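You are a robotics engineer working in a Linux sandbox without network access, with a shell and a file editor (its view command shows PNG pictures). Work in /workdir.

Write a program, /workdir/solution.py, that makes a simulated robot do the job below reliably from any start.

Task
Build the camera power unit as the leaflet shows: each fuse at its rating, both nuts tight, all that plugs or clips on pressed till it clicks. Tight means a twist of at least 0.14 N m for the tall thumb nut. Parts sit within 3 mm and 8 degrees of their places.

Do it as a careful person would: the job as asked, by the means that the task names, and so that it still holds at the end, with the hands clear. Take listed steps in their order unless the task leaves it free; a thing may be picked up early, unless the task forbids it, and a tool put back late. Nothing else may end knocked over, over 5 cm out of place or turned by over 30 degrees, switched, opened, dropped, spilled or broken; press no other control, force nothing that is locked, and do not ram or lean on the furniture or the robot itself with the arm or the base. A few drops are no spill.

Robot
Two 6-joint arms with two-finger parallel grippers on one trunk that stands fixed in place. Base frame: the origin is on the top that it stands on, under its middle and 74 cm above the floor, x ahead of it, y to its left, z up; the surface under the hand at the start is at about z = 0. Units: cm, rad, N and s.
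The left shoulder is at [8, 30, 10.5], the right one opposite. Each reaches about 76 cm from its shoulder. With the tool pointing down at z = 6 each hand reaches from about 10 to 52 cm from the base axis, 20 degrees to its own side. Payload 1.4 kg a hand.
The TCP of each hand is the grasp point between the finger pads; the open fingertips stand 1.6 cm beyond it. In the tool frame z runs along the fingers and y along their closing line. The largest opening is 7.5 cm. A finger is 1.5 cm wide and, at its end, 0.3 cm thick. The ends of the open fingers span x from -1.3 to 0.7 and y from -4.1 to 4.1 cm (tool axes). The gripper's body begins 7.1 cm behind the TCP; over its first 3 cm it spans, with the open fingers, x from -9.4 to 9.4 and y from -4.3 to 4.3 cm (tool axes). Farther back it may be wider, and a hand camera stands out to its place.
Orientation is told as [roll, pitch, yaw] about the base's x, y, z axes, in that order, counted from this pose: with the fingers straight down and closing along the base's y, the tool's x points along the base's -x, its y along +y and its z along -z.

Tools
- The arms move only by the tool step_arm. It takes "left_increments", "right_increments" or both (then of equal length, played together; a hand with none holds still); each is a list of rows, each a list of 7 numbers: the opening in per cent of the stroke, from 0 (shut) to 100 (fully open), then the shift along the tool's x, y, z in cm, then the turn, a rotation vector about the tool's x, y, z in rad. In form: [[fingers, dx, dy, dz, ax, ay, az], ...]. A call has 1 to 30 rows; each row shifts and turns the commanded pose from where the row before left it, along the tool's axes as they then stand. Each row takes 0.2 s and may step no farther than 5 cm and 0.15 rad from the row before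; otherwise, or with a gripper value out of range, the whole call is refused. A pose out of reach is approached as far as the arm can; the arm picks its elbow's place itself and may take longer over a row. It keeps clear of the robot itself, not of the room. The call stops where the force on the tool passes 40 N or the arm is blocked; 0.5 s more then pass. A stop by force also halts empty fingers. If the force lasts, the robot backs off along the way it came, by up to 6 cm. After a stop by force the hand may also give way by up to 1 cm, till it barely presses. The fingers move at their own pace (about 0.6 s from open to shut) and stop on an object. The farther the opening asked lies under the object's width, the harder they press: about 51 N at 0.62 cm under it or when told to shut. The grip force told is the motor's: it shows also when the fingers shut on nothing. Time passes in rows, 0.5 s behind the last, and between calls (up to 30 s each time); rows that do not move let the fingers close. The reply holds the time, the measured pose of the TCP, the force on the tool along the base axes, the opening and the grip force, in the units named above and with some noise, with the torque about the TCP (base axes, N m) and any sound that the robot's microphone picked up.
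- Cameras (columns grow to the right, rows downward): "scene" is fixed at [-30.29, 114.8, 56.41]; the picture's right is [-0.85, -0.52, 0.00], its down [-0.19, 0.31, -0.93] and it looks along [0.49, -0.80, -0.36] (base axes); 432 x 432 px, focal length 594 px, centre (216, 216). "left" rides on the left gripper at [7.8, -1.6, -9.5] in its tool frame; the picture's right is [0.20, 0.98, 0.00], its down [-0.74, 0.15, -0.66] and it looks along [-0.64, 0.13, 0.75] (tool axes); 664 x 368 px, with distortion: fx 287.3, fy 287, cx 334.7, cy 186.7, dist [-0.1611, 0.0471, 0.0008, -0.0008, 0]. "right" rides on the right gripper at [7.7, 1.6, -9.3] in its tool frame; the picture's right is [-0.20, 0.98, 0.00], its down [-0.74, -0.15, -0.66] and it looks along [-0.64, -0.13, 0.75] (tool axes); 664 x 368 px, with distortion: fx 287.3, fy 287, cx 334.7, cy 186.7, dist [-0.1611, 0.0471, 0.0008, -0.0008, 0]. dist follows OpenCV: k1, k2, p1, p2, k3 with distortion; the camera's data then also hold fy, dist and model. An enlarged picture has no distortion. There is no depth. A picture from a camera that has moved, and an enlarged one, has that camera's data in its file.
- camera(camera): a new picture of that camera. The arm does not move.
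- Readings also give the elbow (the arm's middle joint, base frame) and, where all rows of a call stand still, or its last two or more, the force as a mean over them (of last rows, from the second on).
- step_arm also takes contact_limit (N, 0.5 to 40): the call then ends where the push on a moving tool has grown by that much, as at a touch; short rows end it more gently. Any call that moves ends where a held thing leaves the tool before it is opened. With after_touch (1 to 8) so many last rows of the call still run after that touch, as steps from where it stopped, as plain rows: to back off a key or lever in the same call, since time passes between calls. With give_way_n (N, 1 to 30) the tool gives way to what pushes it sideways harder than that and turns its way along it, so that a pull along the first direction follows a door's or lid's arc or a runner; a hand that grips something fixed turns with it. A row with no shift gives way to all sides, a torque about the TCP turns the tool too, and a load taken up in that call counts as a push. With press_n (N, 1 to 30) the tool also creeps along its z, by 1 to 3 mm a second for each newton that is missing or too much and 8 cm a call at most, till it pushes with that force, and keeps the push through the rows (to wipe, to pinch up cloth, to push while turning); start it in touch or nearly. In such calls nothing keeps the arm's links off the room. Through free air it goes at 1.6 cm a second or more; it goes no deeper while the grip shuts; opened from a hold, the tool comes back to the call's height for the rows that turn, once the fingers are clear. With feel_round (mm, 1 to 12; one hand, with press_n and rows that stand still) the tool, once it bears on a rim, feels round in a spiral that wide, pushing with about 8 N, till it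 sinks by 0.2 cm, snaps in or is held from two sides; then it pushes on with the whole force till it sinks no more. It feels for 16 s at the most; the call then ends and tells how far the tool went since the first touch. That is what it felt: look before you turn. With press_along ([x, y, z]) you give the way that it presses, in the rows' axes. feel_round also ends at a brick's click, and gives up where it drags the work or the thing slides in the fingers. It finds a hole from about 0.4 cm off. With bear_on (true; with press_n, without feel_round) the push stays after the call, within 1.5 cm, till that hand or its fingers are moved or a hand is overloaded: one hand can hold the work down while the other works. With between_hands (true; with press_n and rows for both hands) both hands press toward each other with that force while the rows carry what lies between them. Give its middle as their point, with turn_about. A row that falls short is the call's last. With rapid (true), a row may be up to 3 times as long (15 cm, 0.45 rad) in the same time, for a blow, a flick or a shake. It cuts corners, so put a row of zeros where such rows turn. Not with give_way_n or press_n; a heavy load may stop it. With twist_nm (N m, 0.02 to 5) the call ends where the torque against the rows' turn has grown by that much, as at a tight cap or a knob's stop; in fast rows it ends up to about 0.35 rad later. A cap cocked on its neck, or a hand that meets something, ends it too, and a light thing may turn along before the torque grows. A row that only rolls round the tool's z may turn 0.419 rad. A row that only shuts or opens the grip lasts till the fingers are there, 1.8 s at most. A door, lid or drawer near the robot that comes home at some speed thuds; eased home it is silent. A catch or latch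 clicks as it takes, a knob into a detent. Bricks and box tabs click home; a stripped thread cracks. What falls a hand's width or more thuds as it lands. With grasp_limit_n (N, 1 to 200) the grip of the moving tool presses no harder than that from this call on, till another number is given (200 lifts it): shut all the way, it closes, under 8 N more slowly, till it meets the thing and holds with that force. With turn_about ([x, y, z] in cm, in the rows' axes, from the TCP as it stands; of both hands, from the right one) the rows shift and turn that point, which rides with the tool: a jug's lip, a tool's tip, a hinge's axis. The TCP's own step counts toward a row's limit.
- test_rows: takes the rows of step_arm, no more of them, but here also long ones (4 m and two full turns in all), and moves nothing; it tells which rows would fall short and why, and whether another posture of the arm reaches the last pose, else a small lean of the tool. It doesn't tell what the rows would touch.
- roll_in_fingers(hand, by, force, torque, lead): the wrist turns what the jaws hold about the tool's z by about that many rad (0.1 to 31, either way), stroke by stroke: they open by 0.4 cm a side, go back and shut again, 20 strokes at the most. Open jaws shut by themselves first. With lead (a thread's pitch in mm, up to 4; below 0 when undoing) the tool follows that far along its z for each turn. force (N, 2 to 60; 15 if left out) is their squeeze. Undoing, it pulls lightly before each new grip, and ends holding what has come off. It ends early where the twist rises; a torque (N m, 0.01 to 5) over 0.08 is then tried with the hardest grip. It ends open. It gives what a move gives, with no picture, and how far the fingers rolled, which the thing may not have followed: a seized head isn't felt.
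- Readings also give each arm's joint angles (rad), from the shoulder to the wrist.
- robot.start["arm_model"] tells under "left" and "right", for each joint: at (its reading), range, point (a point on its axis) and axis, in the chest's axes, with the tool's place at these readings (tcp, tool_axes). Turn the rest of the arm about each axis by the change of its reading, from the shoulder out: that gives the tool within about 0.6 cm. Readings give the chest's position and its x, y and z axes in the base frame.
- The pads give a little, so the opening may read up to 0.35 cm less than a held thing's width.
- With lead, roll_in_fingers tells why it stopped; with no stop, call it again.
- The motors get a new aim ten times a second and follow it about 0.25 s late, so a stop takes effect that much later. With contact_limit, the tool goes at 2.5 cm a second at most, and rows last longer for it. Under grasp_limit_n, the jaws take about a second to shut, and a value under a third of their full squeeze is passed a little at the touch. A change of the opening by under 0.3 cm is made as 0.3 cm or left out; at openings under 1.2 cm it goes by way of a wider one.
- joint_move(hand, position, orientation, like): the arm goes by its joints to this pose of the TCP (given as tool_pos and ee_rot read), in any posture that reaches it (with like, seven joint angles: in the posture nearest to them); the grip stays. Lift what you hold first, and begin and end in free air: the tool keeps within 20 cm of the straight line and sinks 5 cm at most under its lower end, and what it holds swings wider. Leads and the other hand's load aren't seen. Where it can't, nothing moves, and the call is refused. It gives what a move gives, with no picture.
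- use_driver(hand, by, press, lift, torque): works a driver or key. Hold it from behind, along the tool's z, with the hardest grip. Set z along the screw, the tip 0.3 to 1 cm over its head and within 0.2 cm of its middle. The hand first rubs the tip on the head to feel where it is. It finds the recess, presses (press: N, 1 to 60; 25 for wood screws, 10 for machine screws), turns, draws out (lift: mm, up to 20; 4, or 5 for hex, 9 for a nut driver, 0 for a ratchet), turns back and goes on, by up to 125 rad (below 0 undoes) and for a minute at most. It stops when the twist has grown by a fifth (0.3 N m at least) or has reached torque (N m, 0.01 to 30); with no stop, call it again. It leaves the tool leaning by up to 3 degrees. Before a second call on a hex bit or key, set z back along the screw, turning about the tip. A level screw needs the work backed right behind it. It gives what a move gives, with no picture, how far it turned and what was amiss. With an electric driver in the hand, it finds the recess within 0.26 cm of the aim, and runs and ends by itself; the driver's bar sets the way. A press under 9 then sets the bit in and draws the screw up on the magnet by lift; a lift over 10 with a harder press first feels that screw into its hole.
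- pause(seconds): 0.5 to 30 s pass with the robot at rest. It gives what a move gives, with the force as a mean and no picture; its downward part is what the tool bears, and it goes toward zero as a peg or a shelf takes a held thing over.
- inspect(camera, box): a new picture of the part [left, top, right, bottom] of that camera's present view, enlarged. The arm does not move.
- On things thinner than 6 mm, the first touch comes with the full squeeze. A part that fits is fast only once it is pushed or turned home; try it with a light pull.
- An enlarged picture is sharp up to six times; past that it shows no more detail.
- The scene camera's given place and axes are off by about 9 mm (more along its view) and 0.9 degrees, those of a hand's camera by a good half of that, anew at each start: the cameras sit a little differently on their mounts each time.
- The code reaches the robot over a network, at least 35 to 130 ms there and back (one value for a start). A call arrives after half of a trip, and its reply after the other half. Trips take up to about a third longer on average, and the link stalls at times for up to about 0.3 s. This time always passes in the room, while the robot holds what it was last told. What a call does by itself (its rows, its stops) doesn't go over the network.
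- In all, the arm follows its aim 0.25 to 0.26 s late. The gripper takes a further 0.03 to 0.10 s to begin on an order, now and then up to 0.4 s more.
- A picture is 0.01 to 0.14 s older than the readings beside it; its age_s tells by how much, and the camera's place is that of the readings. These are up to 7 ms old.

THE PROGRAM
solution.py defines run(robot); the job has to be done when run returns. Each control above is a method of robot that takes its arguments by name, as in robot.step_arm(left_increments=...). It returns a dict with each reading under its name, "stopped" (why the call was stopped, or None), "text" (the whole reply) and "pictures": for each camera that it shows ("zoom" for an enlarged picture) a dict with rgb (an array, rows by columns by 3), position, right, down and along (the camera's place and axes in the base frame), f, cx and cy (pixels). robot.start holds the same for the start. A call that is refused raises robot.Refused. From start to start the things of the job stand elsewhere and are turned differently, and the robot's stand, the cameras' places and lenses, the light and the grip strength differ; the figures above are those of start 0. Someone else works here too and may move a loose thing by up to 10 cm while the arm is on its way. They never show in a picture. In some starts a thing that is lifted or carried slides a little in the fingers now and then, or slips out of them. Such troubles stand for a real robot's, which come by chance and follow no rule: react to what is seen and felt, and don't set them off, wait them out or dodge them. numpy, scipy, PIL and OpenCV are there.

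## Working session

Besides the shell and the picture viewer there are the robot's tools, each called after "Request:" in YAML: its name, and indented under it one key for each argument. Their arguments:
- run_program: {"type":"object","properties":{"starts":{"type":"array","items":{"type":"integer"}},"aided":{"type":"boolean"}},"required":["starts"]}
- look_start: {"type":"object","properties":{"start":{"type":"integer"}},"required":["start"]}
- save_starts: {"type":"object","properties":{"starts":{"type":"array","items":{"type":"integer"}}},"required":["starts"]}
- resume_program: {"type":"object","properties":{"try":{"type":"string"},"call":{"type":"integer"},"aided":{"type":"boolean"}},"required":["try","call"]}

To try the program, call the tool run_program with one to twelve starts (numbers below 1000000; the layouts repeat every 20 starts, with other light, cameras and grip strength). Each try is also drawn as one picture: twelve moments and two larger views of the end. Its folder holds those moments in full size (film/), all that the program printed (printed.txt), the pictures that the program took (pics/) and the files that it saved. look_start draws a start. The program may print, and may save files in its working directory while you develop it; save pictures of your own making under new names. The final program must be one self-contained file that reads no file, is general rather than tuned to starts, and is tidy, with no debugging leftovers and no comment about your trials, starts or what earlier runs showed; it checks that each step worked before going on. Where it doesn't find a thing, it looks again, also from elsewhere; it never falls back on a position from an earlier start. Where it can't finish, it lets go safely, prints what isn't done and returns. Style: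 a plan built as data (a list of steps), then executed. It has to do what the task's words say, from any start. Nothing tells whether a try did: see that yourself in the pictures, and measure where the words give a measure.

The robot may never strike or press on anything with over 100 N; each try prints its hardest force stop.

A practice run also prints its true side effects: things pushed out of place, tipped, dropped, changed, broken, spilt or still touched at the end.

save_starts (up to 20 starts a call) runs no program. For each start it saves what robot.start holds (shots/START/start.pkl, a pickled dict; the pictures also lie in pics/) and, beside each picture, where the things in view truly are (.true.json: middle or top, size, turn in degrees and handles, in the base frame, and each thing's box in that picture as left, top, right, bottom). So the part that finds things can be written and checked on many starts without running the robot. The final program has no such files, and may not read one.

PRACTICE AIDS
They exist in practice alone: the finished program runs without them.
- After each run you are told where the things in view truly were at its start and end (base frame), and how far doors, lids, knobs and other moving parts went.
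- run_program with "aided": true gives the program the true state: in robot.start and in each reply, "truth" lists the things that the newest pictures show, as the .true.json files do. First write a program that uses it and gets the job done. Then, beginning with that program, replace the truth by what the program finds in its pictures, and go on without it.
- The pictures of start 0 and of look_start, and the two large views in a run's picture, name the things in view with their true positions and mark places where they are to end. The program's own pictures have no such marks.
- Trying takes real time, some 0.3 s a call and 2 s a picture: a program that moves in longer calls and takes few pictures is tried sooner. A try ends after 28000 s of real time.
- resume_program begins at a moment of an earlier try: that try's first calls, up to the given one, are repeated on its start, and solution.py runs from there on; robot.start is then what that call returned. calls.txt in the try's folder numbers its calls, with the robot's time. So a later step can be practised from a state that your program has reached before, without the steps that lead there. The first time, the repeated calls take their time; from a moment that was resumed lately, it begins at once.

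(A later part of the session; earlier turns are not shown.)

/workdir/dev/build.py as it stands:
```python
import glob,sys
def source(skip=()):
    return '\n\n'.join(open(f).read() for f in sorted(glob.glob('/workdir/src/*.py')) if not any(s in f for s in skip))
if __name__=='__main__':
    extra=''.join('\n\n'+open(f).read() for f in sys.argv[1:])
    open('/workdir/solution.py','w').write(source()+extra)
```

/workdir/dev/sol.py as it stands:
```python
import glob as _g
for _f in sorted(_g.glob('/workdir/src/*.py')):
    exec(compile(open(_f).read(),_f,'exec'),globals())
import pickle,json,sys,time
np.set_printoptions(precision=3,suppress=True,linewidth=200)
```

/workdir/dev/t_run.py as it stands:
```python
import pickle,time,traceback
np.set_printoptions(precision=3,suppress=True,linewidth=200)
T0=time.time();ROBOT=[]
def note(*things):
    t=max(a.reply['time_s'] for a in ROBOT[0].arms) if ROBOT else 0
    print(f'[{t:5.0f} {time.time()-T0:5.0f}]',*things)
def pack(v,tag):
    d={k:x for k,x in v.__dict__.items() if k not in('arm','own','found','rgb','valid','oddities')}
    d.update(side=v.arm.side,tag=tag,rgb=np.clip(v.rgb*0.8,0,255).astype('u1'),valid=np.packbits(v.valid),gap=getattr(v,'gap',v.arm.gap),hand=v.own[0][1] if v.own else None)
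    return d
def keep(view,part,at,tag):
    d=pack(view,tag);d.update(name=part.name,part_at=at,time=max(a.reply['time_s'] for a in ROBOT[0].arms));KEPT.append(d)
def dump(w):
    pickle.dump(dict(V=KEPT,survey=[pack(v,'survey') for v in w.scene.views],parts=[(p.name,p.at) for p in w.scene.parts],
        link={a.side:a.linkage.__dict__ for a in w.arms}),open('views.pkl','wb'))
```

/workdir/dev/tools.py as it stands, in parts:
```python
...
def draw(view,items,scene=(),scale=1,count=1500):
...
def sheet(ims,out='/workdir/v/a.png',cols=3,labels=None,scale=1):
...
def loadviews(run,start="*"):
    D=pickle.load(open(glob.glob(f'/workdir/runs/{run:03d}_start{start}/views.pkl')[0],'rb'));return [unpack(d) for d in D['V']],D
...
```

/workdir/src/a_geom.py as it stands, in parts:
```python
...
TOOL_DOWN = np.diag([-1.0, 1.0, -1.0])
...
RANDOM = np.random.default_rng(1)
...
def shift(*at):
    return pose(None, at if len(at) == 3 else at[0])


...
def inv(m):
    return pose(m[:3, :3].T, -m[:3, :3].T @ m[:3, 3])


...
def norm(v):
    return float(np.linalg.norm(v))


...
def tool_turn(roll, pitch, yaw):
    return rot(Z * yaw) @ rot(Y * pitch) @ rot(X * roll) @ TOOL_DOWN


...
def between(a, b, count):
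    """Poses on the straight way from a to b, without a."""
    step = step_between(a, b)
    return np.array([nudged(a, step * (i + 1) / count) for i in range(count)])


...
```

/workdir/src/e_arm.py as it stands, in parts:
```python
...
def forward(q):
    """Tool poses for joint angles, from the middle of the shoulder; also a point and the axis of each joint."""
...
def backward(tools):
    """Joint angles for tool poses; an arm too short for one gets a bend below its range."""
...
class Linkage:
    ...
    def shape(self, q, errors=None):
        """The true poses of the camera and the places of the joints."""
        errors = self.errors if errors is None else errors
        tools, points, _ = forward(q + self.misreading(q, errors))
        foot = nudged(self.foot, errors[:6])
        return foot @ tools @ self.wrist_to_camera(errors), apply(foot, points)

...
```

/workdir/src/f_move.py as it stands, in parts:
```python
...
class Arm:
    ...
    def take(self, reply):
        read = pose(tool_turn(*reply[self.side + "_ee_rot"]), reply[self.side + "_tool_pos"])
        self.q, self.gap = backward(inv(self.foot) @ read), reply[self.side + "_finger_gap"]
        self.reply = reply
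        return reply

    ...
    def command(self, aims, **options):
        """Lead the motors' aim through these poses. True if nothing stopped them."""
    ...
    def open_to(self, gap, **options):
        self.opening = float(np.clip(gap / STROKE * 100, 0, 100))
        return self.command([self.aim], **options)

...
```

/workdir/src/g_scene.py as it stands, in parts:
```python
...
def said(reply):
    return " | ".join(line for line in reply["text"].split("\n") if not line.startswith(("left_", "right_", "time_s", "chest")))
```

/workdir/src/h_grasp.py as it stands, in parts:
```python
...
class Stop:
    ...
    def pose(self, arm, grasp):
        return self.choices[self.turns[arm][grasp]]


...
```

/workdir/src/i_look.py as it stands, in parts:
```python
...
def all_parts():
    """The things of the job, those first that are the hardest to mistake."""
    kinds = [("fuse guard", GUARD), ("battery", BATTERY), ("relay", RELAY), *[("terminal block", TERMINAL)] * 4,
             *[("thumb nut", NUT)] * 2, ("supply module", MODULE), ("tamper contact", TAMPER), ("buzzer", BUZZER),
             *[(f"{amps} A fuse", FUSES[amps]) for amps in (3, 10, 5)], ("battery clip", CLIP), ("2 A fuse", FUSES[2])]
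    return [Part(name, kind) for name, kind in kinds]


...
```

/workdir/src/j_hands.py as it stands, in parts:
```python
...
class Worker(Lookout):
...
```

Request:
run_program:
  starts: [7]

```text
start 7: the program ran to its end; ended at 545 s after 359 calls; force stops 3, the hardest at 69 N; side effects: unit block is still touched; picture: runs/013_start7/film.png
truly, at the start (base frame, cm): supply module middle [50.1, 31.2, 2.3], turned 12.0 degrees; standby block battery middle [48.0, -18.8, 3.5], turned -17.0 degrees; purple blade fuse middle [33.1, 25.2, 1.2], turned 120.0 degrees; terminal block middle [32.9, 32.8, 1.5], turned 163.0 degrees; red blade fuse middle [38.3, 35.8, 1.2], turned -58.0 degrees; terminal block middle [20.4, 14.9, 0.6], turned 160.0 degrees; grey blade fuse middle [33.0, 21.6, 1.2], turned 22.0 degrees; terminal block middle [16.2, 27.2, 0.6], turned -49.0 degrees; orange blade fuse middle [36.0, 30.5, 1.9], turned -90.0 degrees; terminal block middle [50.1, 15.0, 1.5], turned 41.0 degrees; fuse guard middle [27.7, -32.4, 1.6], turned 86.0 degrees; plug-in relay middle [31.6, -16.2, 2.0], turned 102.0 degrees; round buzzer middle [32.2, -35.4, 1.0], turned -4.0 degrees; tamper contact middle [42.8, -29.9, 1.5], turned 9.0 degrees; tall thumb nut middle [49.0, 20.0, 2.9], turned -90.0 degrees; tall thumb nut middle [41.5, 22.4, 1.8], turned 57.0 degrees
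truly, at the end (base frame, cm): supply module middle [50.1, 31.2, 2.3], turned 12.0 degrees; standby block battery middle [48.0, -18.8, 3.5], turned -17.0 degrees; purple blade fuse middle [33.9, 5.9, 2.4], turned 90.0 degrees; terminal block middle [12.0, -1.9, 3.2], turned 1.0 degrees; red blade fuse middle [38.3, 35.8, 1.2], turned -58.0 degrees; terminal block middle [20.4, 14.9, 0.6], turned 160.0 degrees; grey blade fuse middle [33.0, 21.6, 1.2], turned 22.0 degrees; terminal block middle [16.2, 27.2, 0.6], turned -49.0 degrees; orange blade fuse middle [36.0, 30.5, 1.9], turned -90.0 degrees; terminal block middle [50.2, 15.0, 1.5], turned 41.0 degrees; fuse guard middle [27.8, -32.4, 1.6], turned 86.0 degrees; plug-in relay middle [31.2, -3.5, 4.8], turned -78.0 degrees; round buzzer middle [32.2, -35.4, 1.0], turned -4.0 degrees; tamper contact middle [41.3, -2.0, 2.9], turned -80.0 degrees; tall thumb nut middle [49.0, 20.0, 2.9], turned -90.0 degrees; tall thumb nut middle [42.0, 22.2, 1.8], turned -12.0 degrees
 A fuse 0.26 247 [-0.038  0.005  0.055] [-0.003  0.006 -0.002] gap 1.8
[  478   666] line up 0.43 392 [ 0.008  0.033 -0.01 ] miss [ 0.052 -0.028  1.01 ] [-0.004  0.004  0.003]
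[  480   672] press 6 {} None [-3.1, 2.1, 7.2] left joints allow a turn about the tool's z of: [2.793, -1.396] | stops so far: 3, the hardest at 69 N
[  480   672]   height [ 0.626 -0.452  0.65  -0.027 -0.026  0.004]
[  482   679] press 15 {} None [-3.1, 0.6, 8.1] left joints allow a turn about the tool's z of: [2.793, -1.396] | stops so far: 3, the hardest at 69 N
[  482   679]   height [ 1.967 -0.619 -0.132 -0.048 -0.101  0.041]
[  484   686] press 28 {} None [-5.5, 9.7, 30.8] left joints allow a turn about the tool's z of: [2.793, -1.396] | stops so far: 3, the hardest at 69 N
[  484   686]   height [ 2.53  -1.543 -0.831 -0.085 -0.127  0.013]
[  487   694] sight 3 A fuse 0.0 0 [0. 0. 0.] [0. 0. 0.]
[  487   694] left at [ 2.53  -1.543 -0.831 -0.085 -0.127  0.013]
[  492   704] anchor left 0.62 604 [ 0.047  0.048 -0.006 -0.001  0.     0.002]
[  492   705] examine terminal block [np.float64(1.9), np.float64(1.5), np.float64(1.49)] [np.float64(1.74), np.float64(1.21)]
[  492   713] plan terminal block (np.float64(7.87), ['left', 'right', 'left'])
[  507   725] anchor left 0.56 867 [ 0.018 -0.029 -0.042  0.001 -0.001  0.003]
[  507   726] sight terminal block 0.58 511 [ 0.001  0.021 -0.051] [0.006 0.002 0.003]
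[  510   728] at part [-0.014  0.046  0.022  0.005 -0.002  0.   ] [0.1, 0.7, 1.2]
[  512   731] gripped 1.56 1.64 33.5
[  513   734] in hand terminal block 0.45 498 [ 0.023 -0.014  0.04 ] [ 0.001 -0.012  0.003] gap 1.56
[  519   745] anchor left 0.29 821 [ 0.066 -0.05  -0.078  0.004  0.003  0.003]
[  519   746] in hand terminal block 0.31 498 [-0.006 -0.     0.013] [ 0.004  0.002 -0.003] gap 1.56
[  525   753] sight terminal block 0.52 672 [-0.096  0.082  0.055] [-0.01  -0.009  0.009]
[  525   753] left at [-0.032  0.217 -0.153  0.003  0.011  0.007]
[  525   758] plan terminal block (np.float64(5.78), ['right', 'left'])
[  539   770] anchor right 0.3 420 [ 0.111  0.007  0.076 -0.001 -0.002 -0.005]
[  539   771] sight terminal block 0.63 572 [-0.117 -0.057  0.01 ] [-0.013 -0.011 -0.007]
[  542   772] at part [ 0.031  0.029  0.007 -0.008 -0.001 -0.003] [-3.3, -0.7, 2.6]
[  543   774] gripped 1.56 1.64 34.6
[  545   777] in hand terminal block 0.5 455 [0.064 0.018 0.086] [-0.003  0.013  0.001] gap 1.56
terminal block: no free way for the right arm
FAILED terminal block no recovery
```

```bash
cd /workdir && cut -c1-230 runs/013_start7/printed.txt | sed 's/np.float64//g' | head -190
```

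```text
[    3     5] chassis left [ 4.867  1.417 -0.   ] 0.42 [ 0.915 -1.117 -1.248  0.009  0.036  0.035]
[    7     9] chassis right [ 4.492  1.797 -0.   ] 0.54 [-0.073 -0.395  0.119  0.014  0.013  0.045]
[   13    14] anchor left 0.51 1026 [-0.222 -0.328 -0.428  0.004  0.     0.011]
[   15    16] anchor left 0.5 969 [-0.186 -0.039  0.259 -0.006  0.002 -0.001]
[   17    18] anchor left 0.43 751 [ 0.087  0.138  0.147 -0.001 -0.009 -0.002]
[   17    19] fingers left 0.34 [-0.265  0.032  0.395 -0.004  0.021 -0.003]
[   25    25] anchor right 0.49 1027 [ 0.189 -0.453 -0.112  0.012 -0.007  0.001]
[   27    28] anchor right 0.51 1035 [ 0.203 -0.115  0.11  -0.008  0.001  0.005]
[   29    30] anchor right 0.47 1003 [-0.155 -0.347 -0.141  0.001 -0.002 -0.003]
[   29    31] fingers right 0.36 [-0.23  -0.083 -0.125  0.006  0.023  0.006]
[   31    32] anchor right 0.48 828 [ 0.017 -0.111  0.02   0.     0.    -0.001]
[   39    39] anchor right 0.42 896 [-0.044 -0.148  0.022 -0.004 -0.004  0.004]
[   41    42] anchor right 0.53 492 [ 0.086  0.079  0.064 -0.002  0.004 -0.001]
[   44    44] anchor right 0.47 820 [ 0.081  0.121 -0.008  0.004 -0.004  0.   ]
[   46    47] anchor right 0.46 1004 [-0.033  0.16  -0.002  0.007  0.002  0.004]
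[   51    52] anchor right 0.55 670 [ 0.077  0.029 -0.06   0.003  0.003 -0.005]
[   54    55] anchor right 0.52 731 [ 0.023 -0.069  0.091  0.     0.002 -0.002]
[   57    58] anchor right 0.37 580 [ 0.053  0.063  0.031  0.001  0.001 -0.001]
[   65    65] anchor left 0.47 700 [ 0.078 -0.133 -0.044 -0.002  0.002 -0.005]
[   71    71] anchor left 0.5 884 [ 0.014  0.083  0.062  0.    -0.003  0.001]
[   74    74] anchor left 0.46 1156 [-0.056 -0.078 -0.05   0.009 -0.001  0.   ]
[   75    76] anchor left 0.51 1246 [ 0.059  0.059  0.077 -0.001  0.002 -0.002]
[   77    78] anchor left 0.53 903 [-0.04   0.031  0.038 -0.002  0.001 -0.   ]
[   81    82] anchor left 0.46 605 [-0.019  0.097 -0.005  0.002 -0.003 -0.001]
[   84    86] anchor left 0.46 652 [-0.045 -0.038 -0.061  0.002  0.002 -0.003]
[   87    89] anchor left 0.42 828 [ 0.022 -0.04  -0.005 -0.003 -0.001  0.001]
[   87    92]   suspect fuse guard [ -8.8   -35.1     1.782] 2 2.1
[   87    92] stock fuse guard 2.1 [ -8.771 -35.412   1.458]
[   87    93]   suspect battery [ 10.1   -21.6     3.479] 2 1.08
[   87    94]   suspect battery [11.    28.5    3.479] 2 0.35
[   87    95]   suspect battery [ 11.    -34.5     3.479] 2 0.39
[   87    95] stock battery 1.08 [ 11.714 -21.722   3.22 ]
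[   87    96]   suspect relay [ 13.7   -23.1     2.206] 2 0.17
[   87    97]   suspect relay [  8.9   -22.8     2.206] 2 0.24
[   87    97]   suspect relay [  8.6   -24.      2.206] 2 0.24
[   87    98]   suspect relay [ -1.   -18.5    2.99] 2 0.36
[   87    98] stock relay 0.36 [ -2.17  -18.742   2.558]
[   87    99]   suspect terminal block [-3.4   29.7    1.664] 2 1.49
[   87    99] stock terminal block 1.49 [-3.589 29.758  1.545]
[   87   100]   suspect terminal block [13.4   12.     1.664] 2 1.38
[   87   100] stock terminal block 1.38 [13.609 11.921  1.392]
[   87   101]   suspect terminal block [-16.     12.      0.744] 2 1.41
[   87   101] stock terminal block 1.41 [-16.125  11.881   0.601]
[   87   102]   suspect terminal block [-20.2    24.      0.744] 2 1.34
[   87   102] stock terminal block 1.34 [-20.326  24.138   0.662]
[   87   103]   suspect thumb nut [ 4.7   18.9    2.214] 2 1.42
[   87   103] stock thumb nut 1.42 [ 5.039 19.389  1.827]
[   87   104]   suspect thumb nut [ 4.4   19.8    2.214] 2 0.21
[   87   104]   suspect thumb nut [ 5.6   18.9    2.214] 2 0.31
[   87   104]   suspect thumb nut [ 3.8   17.7    2.214] 2 0.33
[   87   105]   suspect thumb nut [ 6.5  17.    2.85] 2 0.02
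[   87   105]   suspect thumb nut [12.5  17.    2.85] 2 1.44
[   87   105] stock thumb nut 1.44 [12.542 16.976  2.832]
[   87   107]   suspect supply module [12.8 27.9  2.6] 2 1.1
[   87   107]   suspect supply module [  9.5 -21.    2.6] 2 0.25
[   87   108]   suspect supply module [  9.2 -21.9   2.6] 2 0.24
[   87   108] stock supply module 1.1 [13.49  28.162  2.289]
[   87   109]   suspect tamper contact [-3.4   18.3    1.636] 2 0.1
[   87   110]   suspect tamper contact [ 13.1   -33.9     1.636] 2 0.4
[   87   110]   suspect tamper contact [ 1.7   32.4    1.636] 2 0.37
[   87   111]   suspect tamper contact [ -1.    -31.5     2.147] 2 0.19
[   87   111] stock tamper contact 0.4 [ 12.306 -33.991   2.132]
[   87   112]   suspect buzzer [  8.9   -22.5     2.137] 2 0.36
[   87   112]   suspect buzzer [  8.3   -24.9     2.137] 2 0.3
[   87   113]   suspect buzzer [ -4.6   -20.7     2.137] 2 0.85
[   87   113]   suspect buzzer [ -1.    -25.      1.985] 2 0.4
[   87   113] stock buzzer 0.85 [ -4.715 -20.33    1.951]
[   87   115]   suspect 3 A fuse [-3.4   18.3    1.253] 2 0.16
[   87   115]   suspect 3 A fuse [ 13.7   -33.9     1.253] 2 -0.13
[   87   116]   suspect 3 A fuse [-3.4   22.2    1.253] 2 1.29
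[   87   116] stock 3 A fuse 1.29 [-3.359 22.196  1.2  ]
[   87   118]   suspect 10 A fuse [-3.4   18.3    1.253] 2 0.07
[   87   118]   suspect 10 A fuse [ 1.7   32.7    1.253] 2 0.49
[   87   119]   suspect 10 A fuse [ 13.7   -33.9     1.253] 2 -0.16
[   87   120]   suspect 10 A fuse [-0.5   18.5    1.915] 2 -0.52
[   87   121]   suspect 10 A fuse [-0.5   23.     1.915] 2 -0.54
[   87   121]   suspect 10 A fuse [-0.5   27.5    1.915] 2 0.09
[   87   122]   suspect 10 A fuse [-0.5   32.     1.915] 2 0.24
[   87   122] stock 10 A fuse 0.49 [ 1.757 32.841  1.147]
[   87   123]   suspect 5 A fuse [-3.4   18.3    1.253] 2 0.1
[   87   124]   suspect 5 A fuse [ 13.7   -33.9     1.253] 2 -0.18
[   87   125]   suspect 5 A fuse [ 5.9   19.5    1.253] 2 0.36
[   87   126]   suspect 5 A fuse [-0.5   18.5    1.915] 2 -0.48
[   87   126]   suspect 5 A fuse [-0.5   23.     1.915] 2 -0.5
[   87   127]   suspect 5 A fuse [-0.5   27.5    1.915] 2 1.32
[   87   127] stock 5 A fuse 1.32 [-0.587 27.584  1.901]
[   87   128]   suspect battery clip [  9.2  -21.9    2.36] 2 0.41
[   87   129]   suspect battery clip [  9.5  -21.     2.36] 2 0.38
[   87   129]   suspect battery clip [  8.9  -22.8    2.36] 2 0.42
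[   87   129] stock battery clip 0.42 [  7.408 -20.865   7.009]
[   87   130]   suspect 2 A fuse [-3.4   18.3    1.253] 2 1.48
[   87   131] stock 2 A fuse 1.48 [-3.518 18.601  1.185]
[   87   131]   suspect relay [ 13.7   -23.1     2.206] 2 0.17
[   87   132]   suspect relay [  8.9   -22.8     2.206] 2 0.23
[   87   133]   suspect relay [  8.6   -24.      2.206] 2 0.27
[   87   133]   suspect relay [ 13.7   -17.1     2.206] 2 0.4
[   87   134]   suspect relay [ 14.6   -20.1     2.206] 2 0.46
[   87   134]   suspect relay [ -1.   -18.5    2.99] 2 0.5
[  124   162] anchor right 0.53 939 [-0.028 -0.004 -0.082 -0.002 -0.003  0.002]
[  124   163] examine relay [(0.79), (0.65), (0.61)] [(0.57), (0.55), (0.49), (0.42)]
[  128   166] anchor right 0.47 1029 [-0.086 -0.014  0.009  0.    -0.001 -0.   ]
[  128   168] examine relay [(0.75), (0.67), (0.65)] [(0.67), (0.65), (0.46), (0.42)]
[  133   173] anchor right 0.51 616 [-0.03  -0.003 -0.012  0.001  0.001  0.001]
[  133   176] examine relay [(0.84), (0.74), (0.74)] [(0.57), (0.41), (0.38), (0.33)]
[  139   180] anchor right 0.55 530 [0.033 0.065 0.085 0.001 0.    0.002]
[  142   184] anchor right 0.55 887 [-0.052 -0.003 -0.057 -0.004  0.006 -0.001]
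[  144   186] anchor right 0.52 834 [-0.08  -0.023 -0.097  0.     0.005 -0.002]
[  147   190] anchor right 0.36 696 [ 0.012 -0.009 -0.047  0.     0.002 -0.   ]
[  149   192] anchor right 0.51 776 [ 0.045  0.059  0.094 -0.002  0.     0.002]
[  153   196] anchor right 0.54 858 [ 0.098  0.026  0.046 -0.001  0.001 -0.002]
[  157   200] anchor right 0.48 1044 [-0.007  0.013  0.023 -0.002 -0.     0.   ]
[  160   204] anchor right 0.5 710 [ 0.034  0.115 -0.039  0.001 -0.002  0.   ]
[  160   206]   suspect relay [ -4.6   -38.4     1.286] 2 0.4
[  160   206]   suspect relay [ 8.6   28.2    2.206] 2 0.17
[  160   207]   suspect relay [ 10.7   -17.1     2.206] 2 0.23
[  160   207]   suspect relay [11.3   30.6    2.206] 2 0.17
[  160   208]   suspect relay [  9.2   -21.3     2.206] 2 0.3
[  160   208]   suspect relay [ -1.   -18.5    2.99] 2 0.34
[  174   219] anchor left 0.47 1026 [ 0.009  0.169  0.015  0.002 -0.002 -0.001]
[  177   222] anchor left 0.5 897 [ 0.055  0.093  0.09  -0.003 -0.004 -0.003]
[  180   226] anchor left 0.57 1023 [ 0.024  0.028 -0.006  0.002  0.001 -0.002]
[  183   229] anchor left 0.46 886 [ 0.027  0.014 -0.008  0.001  0.001  0.002]
[  187   233] anchor left 0.54 1039 [ 0.015 -0.043 -0.008  0.003  0.001 -0.   ]
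[  190   236] anchor left 0.54 820 [ 0.002  0.047  0.05  -0.003  0.001 -0.   ]
[  193   240] anchor left 0.56 380 [ 0.016  0.046  0.008 -0.001  0.001 -0.003]
[  198   245] anchor left 0.46 707 [ 0.038 -0.036  0.037  0.001 -0.001  0.001]
[  206   252] anchor right 0.51 1014 [-0.021  0.027  0.004 -0.002 -0.     0.001]
[  211   257] anchor right 0.45 626 [-0.024 -0.022  0.075 -0.    -0.     0.002]
[  214   261] anchor right 0.5 889 [-0.027  0.054 -0.002  0.002  0.     0.   ]
[  219   265] anchor right 0.51 1111 [-0.049 -0.065 -0.033 -0.001  0.001 -0.003]
[  222   269] anchor right 0.53 1075 [ 0.061 -0.039  0.039  0.    -0.003 -0.002]
[  225   272] anchor right 0.54 684 [ 0.084  0.08  -0.     0.001  0.002  0.001]
[  228   275] anchor right 0.45 829 [ 0.015  0.021  0.066 -0.002 -0.001  0.002]
[  230   278] anchor right 0.52 956 [ 0.038  0.039  0.058 -0.002  0.001  0.002]
[  230   281]   suspect relay [ -4.3   -38.7     1.286] 2 0.2
[  230   281]   suspect relay [ -5.2   -18.      2.206] 2 0.66
[  230   282]   suspect relay [  5.6   -31.8     2.206] 2 0.3
[  230   282]   suspect relay [ -0.1   -50.7     1.286] 1 0.56
[  230   283]   suspect relay [ -4.9   -31.5     2.206] 2 0.25
[  230   284]   suspect relay [ -1.   -18.5    2.99] 2 0.28
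[  238   291] anchor right 0.48 861 [-0.018 -0.057 -0.052  0.     0.003  0.   ]
[  238   292] examine relay [(1.01), (0.88), (0.85)] [(1.32), (1.18), (0.74)]
[  238   295] plan relay ((3.21), ['right'])
[  248   304] anchor right 0.44 619 [ 0.017  0.001  0.056  0.001 -0.001  0.004]
[  248   305] sight relay 0.46 397 [ 0.023 -0.043 -0.237] [-0.035  0.    -0.007]
[  251   307] at part [-0.039  0.029 -0.026  0.002  0.001  0.001] [-0.3, 1.1, 0.1]
[  253   310] gripped 2.68 2.75 32.5
[  255   314] in hand relay 0.44 365 [-0.017 -0.092 -0.048] [ 0.016  0.087 -0.007] gap 2.68
[  260   322] anchor right 0.46 638 [ 0.08   0.041  0.088 -0.002  0.004 -0.002]
[  261   326] in hand relay 0.45 347 [ 0.025  0.025 -0.085] [ 0.012 -0.018 -0.007] gap 2.68
[  261   326] line up 0.47 231 [-0.003 -0.009  0.009] miss [-0.062  0.007  1.277] [ 0.015 -0.015 -0.003]
[  263   333] in hand relay 0.38 415 [ 0.007  0.001 -0.03 ] [ 0.002 -0.011  0.   ] gap 2.68
[  263   333] line up 0.49 206 [-0.106  0.043  0.036] miss [0.188 0.094 0.998] [ 0.011 -0.003 -0.002]
[  266   340] in hand relay 0.4 412 [-0.009  0.001  0.016] [-0.001 -0.002 -0.001] gap 2.68
[  266   340] line up 0.51 202 [ 0.117 -0.051 -0.002] miss [0.015 0.047 0.943] [ 0.002 -0.007  0.   ]
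[  268   346] press 6 {} None [-0.8, -4.0, 5.5] right joints allow a turn about the tool's z of: [2.793, -1.396]
[  268   346]   height [-0.035  0.218  0.387  0.015 -0.006  0.006]
[  271   351] press 15 {} None [-4.3, -10.2, 12.4] right joints allow a turn about the tool's z of: [2.793, -1.396]
[  271   351]   height [ 0.066  0.769  0.238  0.073 -0.004  0.028]
[  273   358] press 28 {} None [-6.5, -15.8, 29.3] right joints allow a turn about the tool's z of: [2.793, -1.396]
[  273   358]   height [-0.014  1.026 -0.158  0.094 -0.     0.043]
[  276   367] sight relay 0.1 226 [ 0.367 -0.118  0.053] [-0.007  0.047 -0.015]
[  276   367] left at [ 0.289  0.898 -0.105  0.088  0.046  0.026]
[  276   368]   suspect tamper contact [  5.9   -33.      1.636] 2 1.47
[  282   375] anchor right 0.47 478 [ 0.014  0.026 -0.008 -0.005 -0.004  0.   ]
[  282   377] examine tamper contact [(2.09), (1.9), (1.44)] [(1.73), (1.51), (1.26)]
[  282   381] plan tamper contact ((5.49), ['right', 'right'])
[  295   392] anchor right 0.54 842 [ 0.034 -0.039  0.05   0.     0.001 -0.003]
[  295   393] sight tamper contact 0.51 416 [ 0.002  0.012 -0.089] [-0.005  0.013  0.006]
[  297   396] at part [-0.015 -0.041  0.001  0.001  0.003  0.004] [-0.5, 0.6, 1.8]
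[  299   399] gripped 2.72 2.8 36.2
[  300   403] in hand tamper contact 0.61 343 [ 0.117 -0.002  0.006] [0.    0.004 0.003] gap 2.72
[  305   411] anchor right 0.56 690 [-0.009  0.058  0.001 -0.005 -0.     0.003]
[  307   414] in hand tamper contact 0.34 341 [-0.003 -0.004 -0.002] [ 0.008 -0.018  0.005] gap 2.72
[  307   414] line up 0.42 642 [0.006 0.055 0.023] miss [ 0.131 -0.014  1.385] [-0.004 -0.021 -0.012]
[  309   418] in hand tamper contact 0.29 341 [ 0.003  0.001 -0.009] [ 0.004 -0.013  0.002] gap 2.72
[  309   418] line up 0.36 602 [-0.011 -0.014 -0.009] miss [0.065 0.002 0.861] [-0.003 -0.01  -0.006]
[  312   422] in hand tamper contact 0.29 320 [ 0.014  0.003 -0.023] [-0.002 -0.009 -0.   ] gap 2.72
[  312   422] line up 0.39 587 [-0.002  0.015  0.009] miss [-0.008  0.026  0.903] [-0.006 -0.007 -0.001]
[  314   426] press 6 {} None [-13.1, 0.4, 10.8] right joints allow a turn about the tool's z of: [2.094, -2.094]
[  314   426]   height [-0.139  0.097  0.525  0.005  0.018 -0.005]
[  317   432] press 15 {} None [-12.0, -0.2, 13.1] right joints allow a turn about the tool's z of: [2.094, -2.094]
[  317   432]   height [-0.914  0.024  0.194  0.003  0.055 -0.006]
[  318   436] press 28 {} stopped in row 5 (right hand): the force on the tool passed its limit at 42 N (the readings are from after the stop); the commanded pose is now the measured one [-3.0, 0.2, 3.4] right joints allow a turn 
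[  318   436]   height [-2.392  0.049 -0.092  0.003  0.132 -0.004]
[  321   440] sight tamper contact 0.16 467 [-0.158  0.02  -0.092] [ 0.01  -0.146 -0.008]
[  321   440] left at [-2.299  0.026 -0.17  -0.007  0.278 -0.013]
[  324   443] anchor right 0.42 719 [ 0.037  0.042  0.002 -0.001  0.001  0.   ]
[  324   444] examine tamper contact [(1.51), (1.18), (1.15)] [(1.48), (1.25), (0.96)]
[  324   447] plan tamper contact ((8.39), ['right', 'right', 'right'])
```

```bash
cd /workdir && cut -c1-250 runs/013_start7/printed.txt | sed 's/np.float64//g' | sed -n '191,290p' | grep -v anchor; cat > dev/show.py <<'E'
from tools import *
import os
run=int(sys.argv[1]);t0,t1=float(sys.argv[2]),float(sys.argv[3]);st=sys.argv[4] if len(sys.argv)>4 else '*'
V,D=loadviews(run,st)
K={p.name:p.body for p in all_parts()}
V=[v for v in V if t0<=v.time<=t1][:12]
ims=[]
for v in V:
    im=draw(v,[(K[v.name],v.part_at)],count=250)
    h,w=im.shape[:2];ims.append(im[:,max(0,w//2-240):w//2+240])
sheet(ims,cols=3,labels=[f'{v.time:.0f} {v.tag} {v.name}' for v in V],scale=0.9)
E
cd dev; rm -f ../v/*.png; python3 show.py 13 236 326
```

```text
[  333   454] sight tamper contact 0.45 610 [ 0.105  0.015 -0.077] [-0.     0.02   0.006]
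[  337   457] at part [-0.114 -0.04   0.137 -0.004  0.003 -0.002] [2.9, -0.3, 0.2]
[  338   459] gripped 2.72 2.8 32.4
[  340   461] in hand tamper contact 0.29 490 [-0.088 -0.008  0.028] [ 0.003 -0.022  0.001] gap 2.72
[  344   469] in hand tamper contact 0.43 499 [ 0.017  0.001 -0.033] [-0.002  0.017  0.002] gap 2.72
[  350   475] sight tamper contact 0.57 590 [-0.087 -0.068  0.008] [ 0.001 -0.006  0.003]
[  350   475] left at [-0.127 -0.093  0.037  0.007  0.004 -0.004]
[  350   477] plan tamper contact ((6.35), ['right', 'right'])
[  356   483] sight tamper contact 0.54 524 [-0.019  0.007 -0.134] [0.048 0.005 0.005]
[  360   486] at part [-0.018  0.06   0.112 -0.001  0.002 -0.   ] [0.0, 0.6, 0.0]
[  362   487] gripped 2.68 2.8 32.4
[  363   489] in hand tamper contact 0.62 496 [ 0.036 -0.008 -0.031] [ 0.015 -0.034 -0.003] gap 2.68
[  369   499] in hand tamper contact 0.32 344 [-0.012 -0.006  0.021] [0.003 0.002 0.006] gap 2.68
[  369   499] line up 0.37 665 [0.008 0.093 0.007] miss [0.063 0.016 1.534] [ 0.    -0.001 -0.008]
[  372   503] in hand tamper contact 0.19 355 [ 0.037  0.006 -0.041] [-0.002  0.003 -0.   ] gap 2.68
[  372   503] line up 0.08 312 [ 0.012 -0.054  0.365] miss [0.152 0.04  0.956] [ 0.001 -0.003  0.   ]
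[  375   507] in hand tamper contact 0.18 357 [ 0.043  0.006 -0.046] [-0.    -0.001 -0.   ] gap 2.68
[  375   507] line up 0.08 259 [ 0.01  -0.069  0.362] miss [-0.05  -0.045  0.873] [-0.002  0.004 -0.002]
[  377   511] press 6 {} None [-7.0, -1.8, 5.9] right joints allow a turn about the tool's z of: [1.571, -1.571] | stops so far: 1, the hardest at 42 N
[  377   511]   height [-0.135  0.023 -0.078  0.001  0.012 -0.001]
[  379   518] press 15 {} None [-20.8, -0.5, 25.6] right joints allow a turn about the tool's z of: [1.396, -1.396] | stops so far: 1, the hardest at 42 N
[  379   518]   height [-0.491  0.094 -0.4   -0.     0.031 -0.005]
[  380   520] press 28 {} stopped in row 2 (right hand): the force on the tool passed its limit at 49 N (the readings are from after the stop); the commanded pose is now the measured one [-5.6, -0.8, 3.5] right joints allow a turn about the tool's z 
[  380   520]   height [-0.586  0.029 -0.021 -0.001  0.039 -0.003]
[  383   524] sight tamper contact 0.31 432 [-0.479  0.021  0.008] [0.009 0.072 0.014]
[  383   524] left at [-0.075  0.005 -0.014 -0.01  -0.033  0.011]
[  383   524] plan tamper contact ((1.94), ['right'])
[  389   530] sight tamper contact 0.43 638 [-0.065  0.027 -0.001] [-0.009 -0.034 -0.008]
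[  392   532] at part [ 0.015  0.018  0.052 -0.    -0.001  0.003] [1.1, -0.2, 2.1]
[  393   534] gripped 1.12 1.193 34.1
[  395   538] in hand tamper contact 0.23 462 [ 0.016 -0.002  0.069] [-0.005 -0.021  0.001] gap 1.12
[  403   549] in hand tamper contact 0.26 465 [ 0.001  0.002 -0.01 ] [0.    0.015 0.   ] gap 1.12
[  403   549] line up 0.38 602 [ 0.074 -0.069  0.021] miss [-0.176 -0.073  1.247] [-0.018  0.004  0.006]
[  405   553] in hand tamper contact 0.23 466 [-0.004 -0.008  0.007] [ 0.004 -0.    -0.   ] gap 1.12
[  405   553] line up 0.4 570 [ 0.065 -0.019  0.023] miss [-0.206  0.014  0.719] [-0.    -0.002  0.002]
[  408   557] in hand tamper contact 0.26 464 [-0.025 -0.002  0.027] [-0.001  0.002  0.001] gap 1.12
[  408   557] line up 0.38 608 [ 0.015 -0.067 -0.042] miss [-0.131 -0.003  1.095] [-0.002 -0.001 -0.002]
[  410   562] press 6 {} None [4.1, 3.9, 5.7] right joints allow a turn about the tool's z of: [3.142, -1.047] | stops so far: 2, the hardest at 49 N
[  410   562]   height [ 0.092  0.211 -0.023  0.005 -0.007 -0.002]
[  412   568] press 15 {} None [-7.5, -5.3, 8.9] right joints allow a turn about the tool's z of: [3.142, -1.047] | stops so far: 2, the hardest at 49 N
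[  412   568]   height [ 0.12   0.221 -0.176  0.024 -0.024 -0.006]
[  415   575] press 28 {} None [-2.0, -1.1, 22.2] right joints allow a turn about the tool's z of: [3.142, -1.047] | heard: snap | stops so far: 2, the hardest at 49 N
[  415   575]   height [ 0.01   0.376 -0.423  0.037 -0.04  -0.009]
[  417   579] sight tamper contact 0.34 566 [0.058 0.165 0.174] [-0.007 -0.02   0.006]
[  417   579] left at [ 0.077  0.538 -0.249  0.03  -0.06  -0.002]
[  425   587] examine 3 A fuse [(0.67), (0.63), (0.37)] [(0.86), (0.62), (0.26)]
[  428   592] examine 3 A fuse [(1.81), (1.4), (1.36)] [(1.6), (0.57), (0.26)]
[  428   595] plan 3 A fuse ((5.49), ['left', 'left'])
[  435   602] sight 3 A fuse 0.5 520 [ 0.039  0.052 -0.105] [-0.    -0.001 -0.018]
[  439   605] at part [ 0.058 -0.011  0.059  0.001  0.002  0.002] [1.1, 0.9, -0.1]
[  441   607] gripped 1.8 1.87 32.6
[  442   609] in hand 3 A fuse 0.23 407 [-0.063 -0.006  0.147] [ 0.005 -0.033  0.015] gap 1.8
[  448   618] in hand 3 A fuse 0.23 412 [ 0.03   0.009 -0.034] [-0.004 -0.009 -0.01 ] gap 1.8
[  454   625] sight 3 A fuse 0.46 554 [-0.105  0.223  0.111] [-0.039  0.006  0.015]
[  454   625] left at [ 0.052 -0.316 -0.248 -0.012 -0.032  0.01 ]
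[  454   625] plan 3 A fuse ((3.31), ['left'])
[  456   629] sight 3 A fuse 0.34 506 [ 0.01  -0.016 -0.162] [-0.03  -0.021 -0.004]
[  460   632] at part [ 0.026 -0.004  0.059 -0.003  0.002  0.001] [0.0, -0.1, -0.2]
[  462   634] gripped 1.8 1.87 32.2
[  464   637] in hand 3 A fuse 0.42 279 [0.048 0.03  0.034] [-0.017 -0.106  0.026] gap 1.8
[  472   651] in hand 3 A fuse 0.31 268 [-0.013 -0.002  0.025] [-0.005  0.007 -0.002] gap 1.8
[  472   651] line up 0.51 504 [-0.011 -0.112 -0.018] miss [-0.082  0.227  1.281] [0.002 0.009 0.006]
[  475   659] in hand 3 A fuse 0.27 246 [-0.055  0.006  0.062] [-0.006 -0.007 -0.007] gap 1.8
[  475   659] line up 0.37 334 [-0.019  0.082  0.019] miss [-0.079  0.124  0.683] [-0.    -0.003  0.01 ]
[  478   666] in hand 3 A fuse 0.26 247 [-0.038  0.005  0.055] [-0.003  0.006 -0.002] gap 1.8
[  478   666] line up 0.43 392 [ 0.008  0.033 -0.01 ] miss [ 0.052 -0.028  1.01 ] [-0.004  0.004  0.003]
[  480   672] press 6 {} None [-3.1, 2.1, 7.2] left joints allow a turn about the tool's z of: [2.793, -1.396] | stops so far: 3, the hardest at 69 N
[  480   672]   height [ 0.626 -0.452  0.65  -0.027 -0.026  0.004]
[  482   679] press 15 {} None [-3.1, 0.6, 8.1] left joints allow a turn about the tool's z of: [2.793, -1.396] | stops so far: 3, the hardest at 69 N
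[  482   679]   height [ 1.967 -0.619 -0.132 -0.048 -0.101  0.041]
[  484   686] press 28 {} None [-5.5, 9.7, 30.8] left joints allow a turn about the tool's z of: [2.793, -1.396] | stops so far: 3, the hardest at 69 N
[  484   686]   height [ 2.53  -1.543 -0.831 -0.085 -0.127  0.013]
[  487   694] sight 3 A fuse 0.0 0 [0. 0. 0.] [0. 0. 0.]
[  487   694] left at [ 2.53  -1.543 -0.831 -0.085 -0.127  0.013]
[  492   705] examine terminal block [(1.9), (1.5), (1.49)] [(1.74), (1.21)]
[  492   713] plan terminal block ((7.87), ['left', 'right', 'left'])
[  507   726] sight terminal block 0.58 511 [ 0.001  0.021 -0.051] [0.006 0.002 0.003]
[  510   728] at part [-0.014  0.046  0.022  0.005 -0.002  0.   ] [0.1, 0.7, 1.2]
[  512   731] gripped 1.56 1.64 33.5
[  513   734] in hand terminal block 0.45 498 [ 0.023 -0.014  0.04 ] [ 0.001 -0.012  0.003] gap 1.56
[  519   746] in hand terminal block 0.31 498 [-0.006 -0.     0.013] [ 0.004  0.002 -0.003] gap 1.56
[  525   753] sight terminal block 0.52 672 [-0.096  0.082  0.055] [-0.01  -0.009  0.009]
[  525   753] left at [-0.032  0.217 -0.153  0.003  0.011  0.007]
[  525   758] plan terminal block ((5.78), ['right', 'left'])
```

View /workdir/v/a.png

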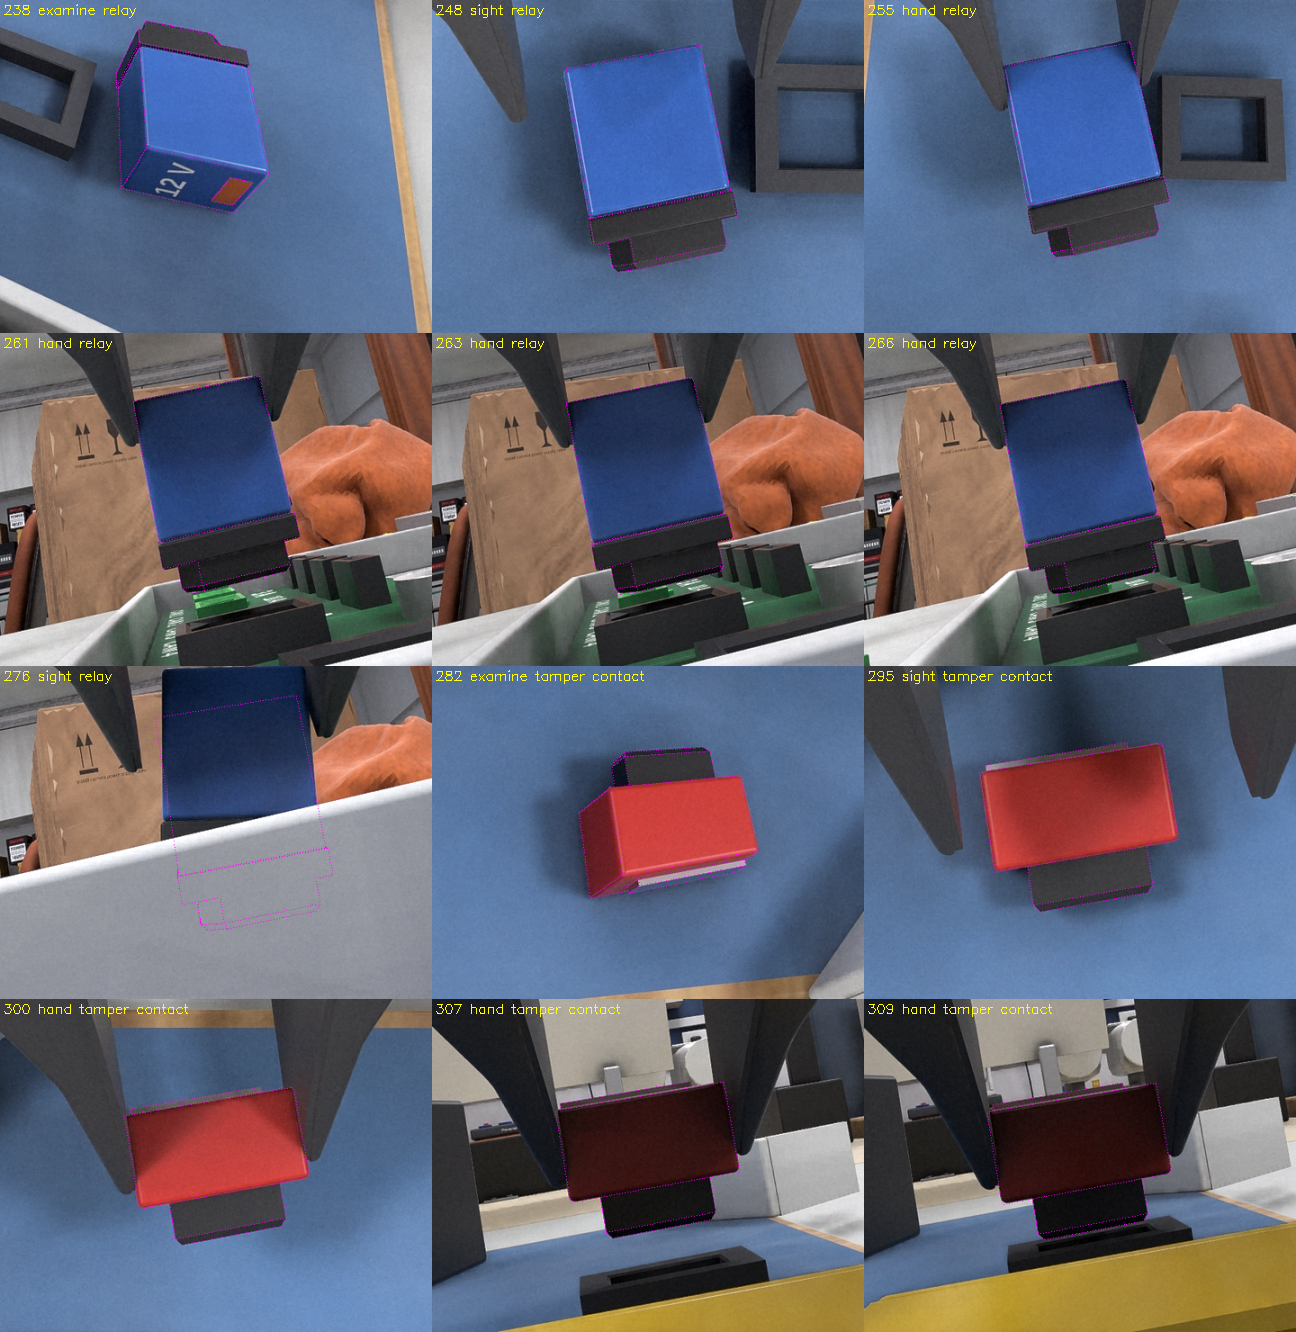

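```bash
cd /workdir
cat > dev/t2.py <<'E'
def run(robot):
    w=Worker(robot);ROBOT.append(w);a=w.arms[1];L=[]
    def rec(tag):
        r=a.reply;L.append(dict(tag=tag,aim=a.aim.copy(),q=a.q.copy(),F=r['right_ft_force'],T=r['right_ft_torque'],j=r['right_joint angles'],t=r['time_s'],st=r['stopped']))
    def jm(T):
        from scipy.spatial.transform import Rotation as R
        e=R.from_matrix(T[:3,:3]@TOOL_DOWN).as_euler('xyz')
        r=a.take(robot.joint_move(hand='right',position=[float(x) for x in T[:3,3]],orientation=[float(x) for x in e]));a.aim=inv(a.foot)@T;print(said(r),r['time_s']);rec('jm')
    try:
        for T in (pose(tool_turn(0,-0.1,0.7),(23,-16,15)),pose(tool_turn(0,-0.7,0.4),(40,-15,14))):
            jm(T);q0=backward(a.aim)
            for i in range(36):
                s=(0.003,0.008,0.03)[i//12];q=q0+RANDOM.normal(0,s,6)*(1,1,1,2,2,2)
                a.command([forward(q)[0]]);rec('free')
                if i%6==5: a.command([a.aim]);rec('still')
        a.open_to(0)
        for T in (pose(tool_turn(0,0,0.7),(20,-8,3.2)),pose(tool_turn(0,-0.7,0.7),(21,-6,3.0)),pose(tool_turn(0.4,0,0.7),(20,-8,3.2))):
            jm(shift(0,0,4)@T);a.command(between(a.aim,inv(a.foot)@T,4));rec('pre');n=0
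            while n<22 and norm(a.reply['right_ft_force'])<26:
                a.command([shift(0,0,-0.25)@a.aim]);rec('down');n+=1
            for i in range(n//2+1): a.command([shift(0,0,0.5)@a.aim]);rec('up')
            a.command(between(a.aim,shift(0,0,4)@a.aim,2))
    except Exception: traceback.print_exc(file=__import__('sys').stdout)
    pickle.dump(L,open('log.pkl','wb'))
E
python3 dev/build.py dev/t_run.py dev/t2.py
```

```text
(no output)
```

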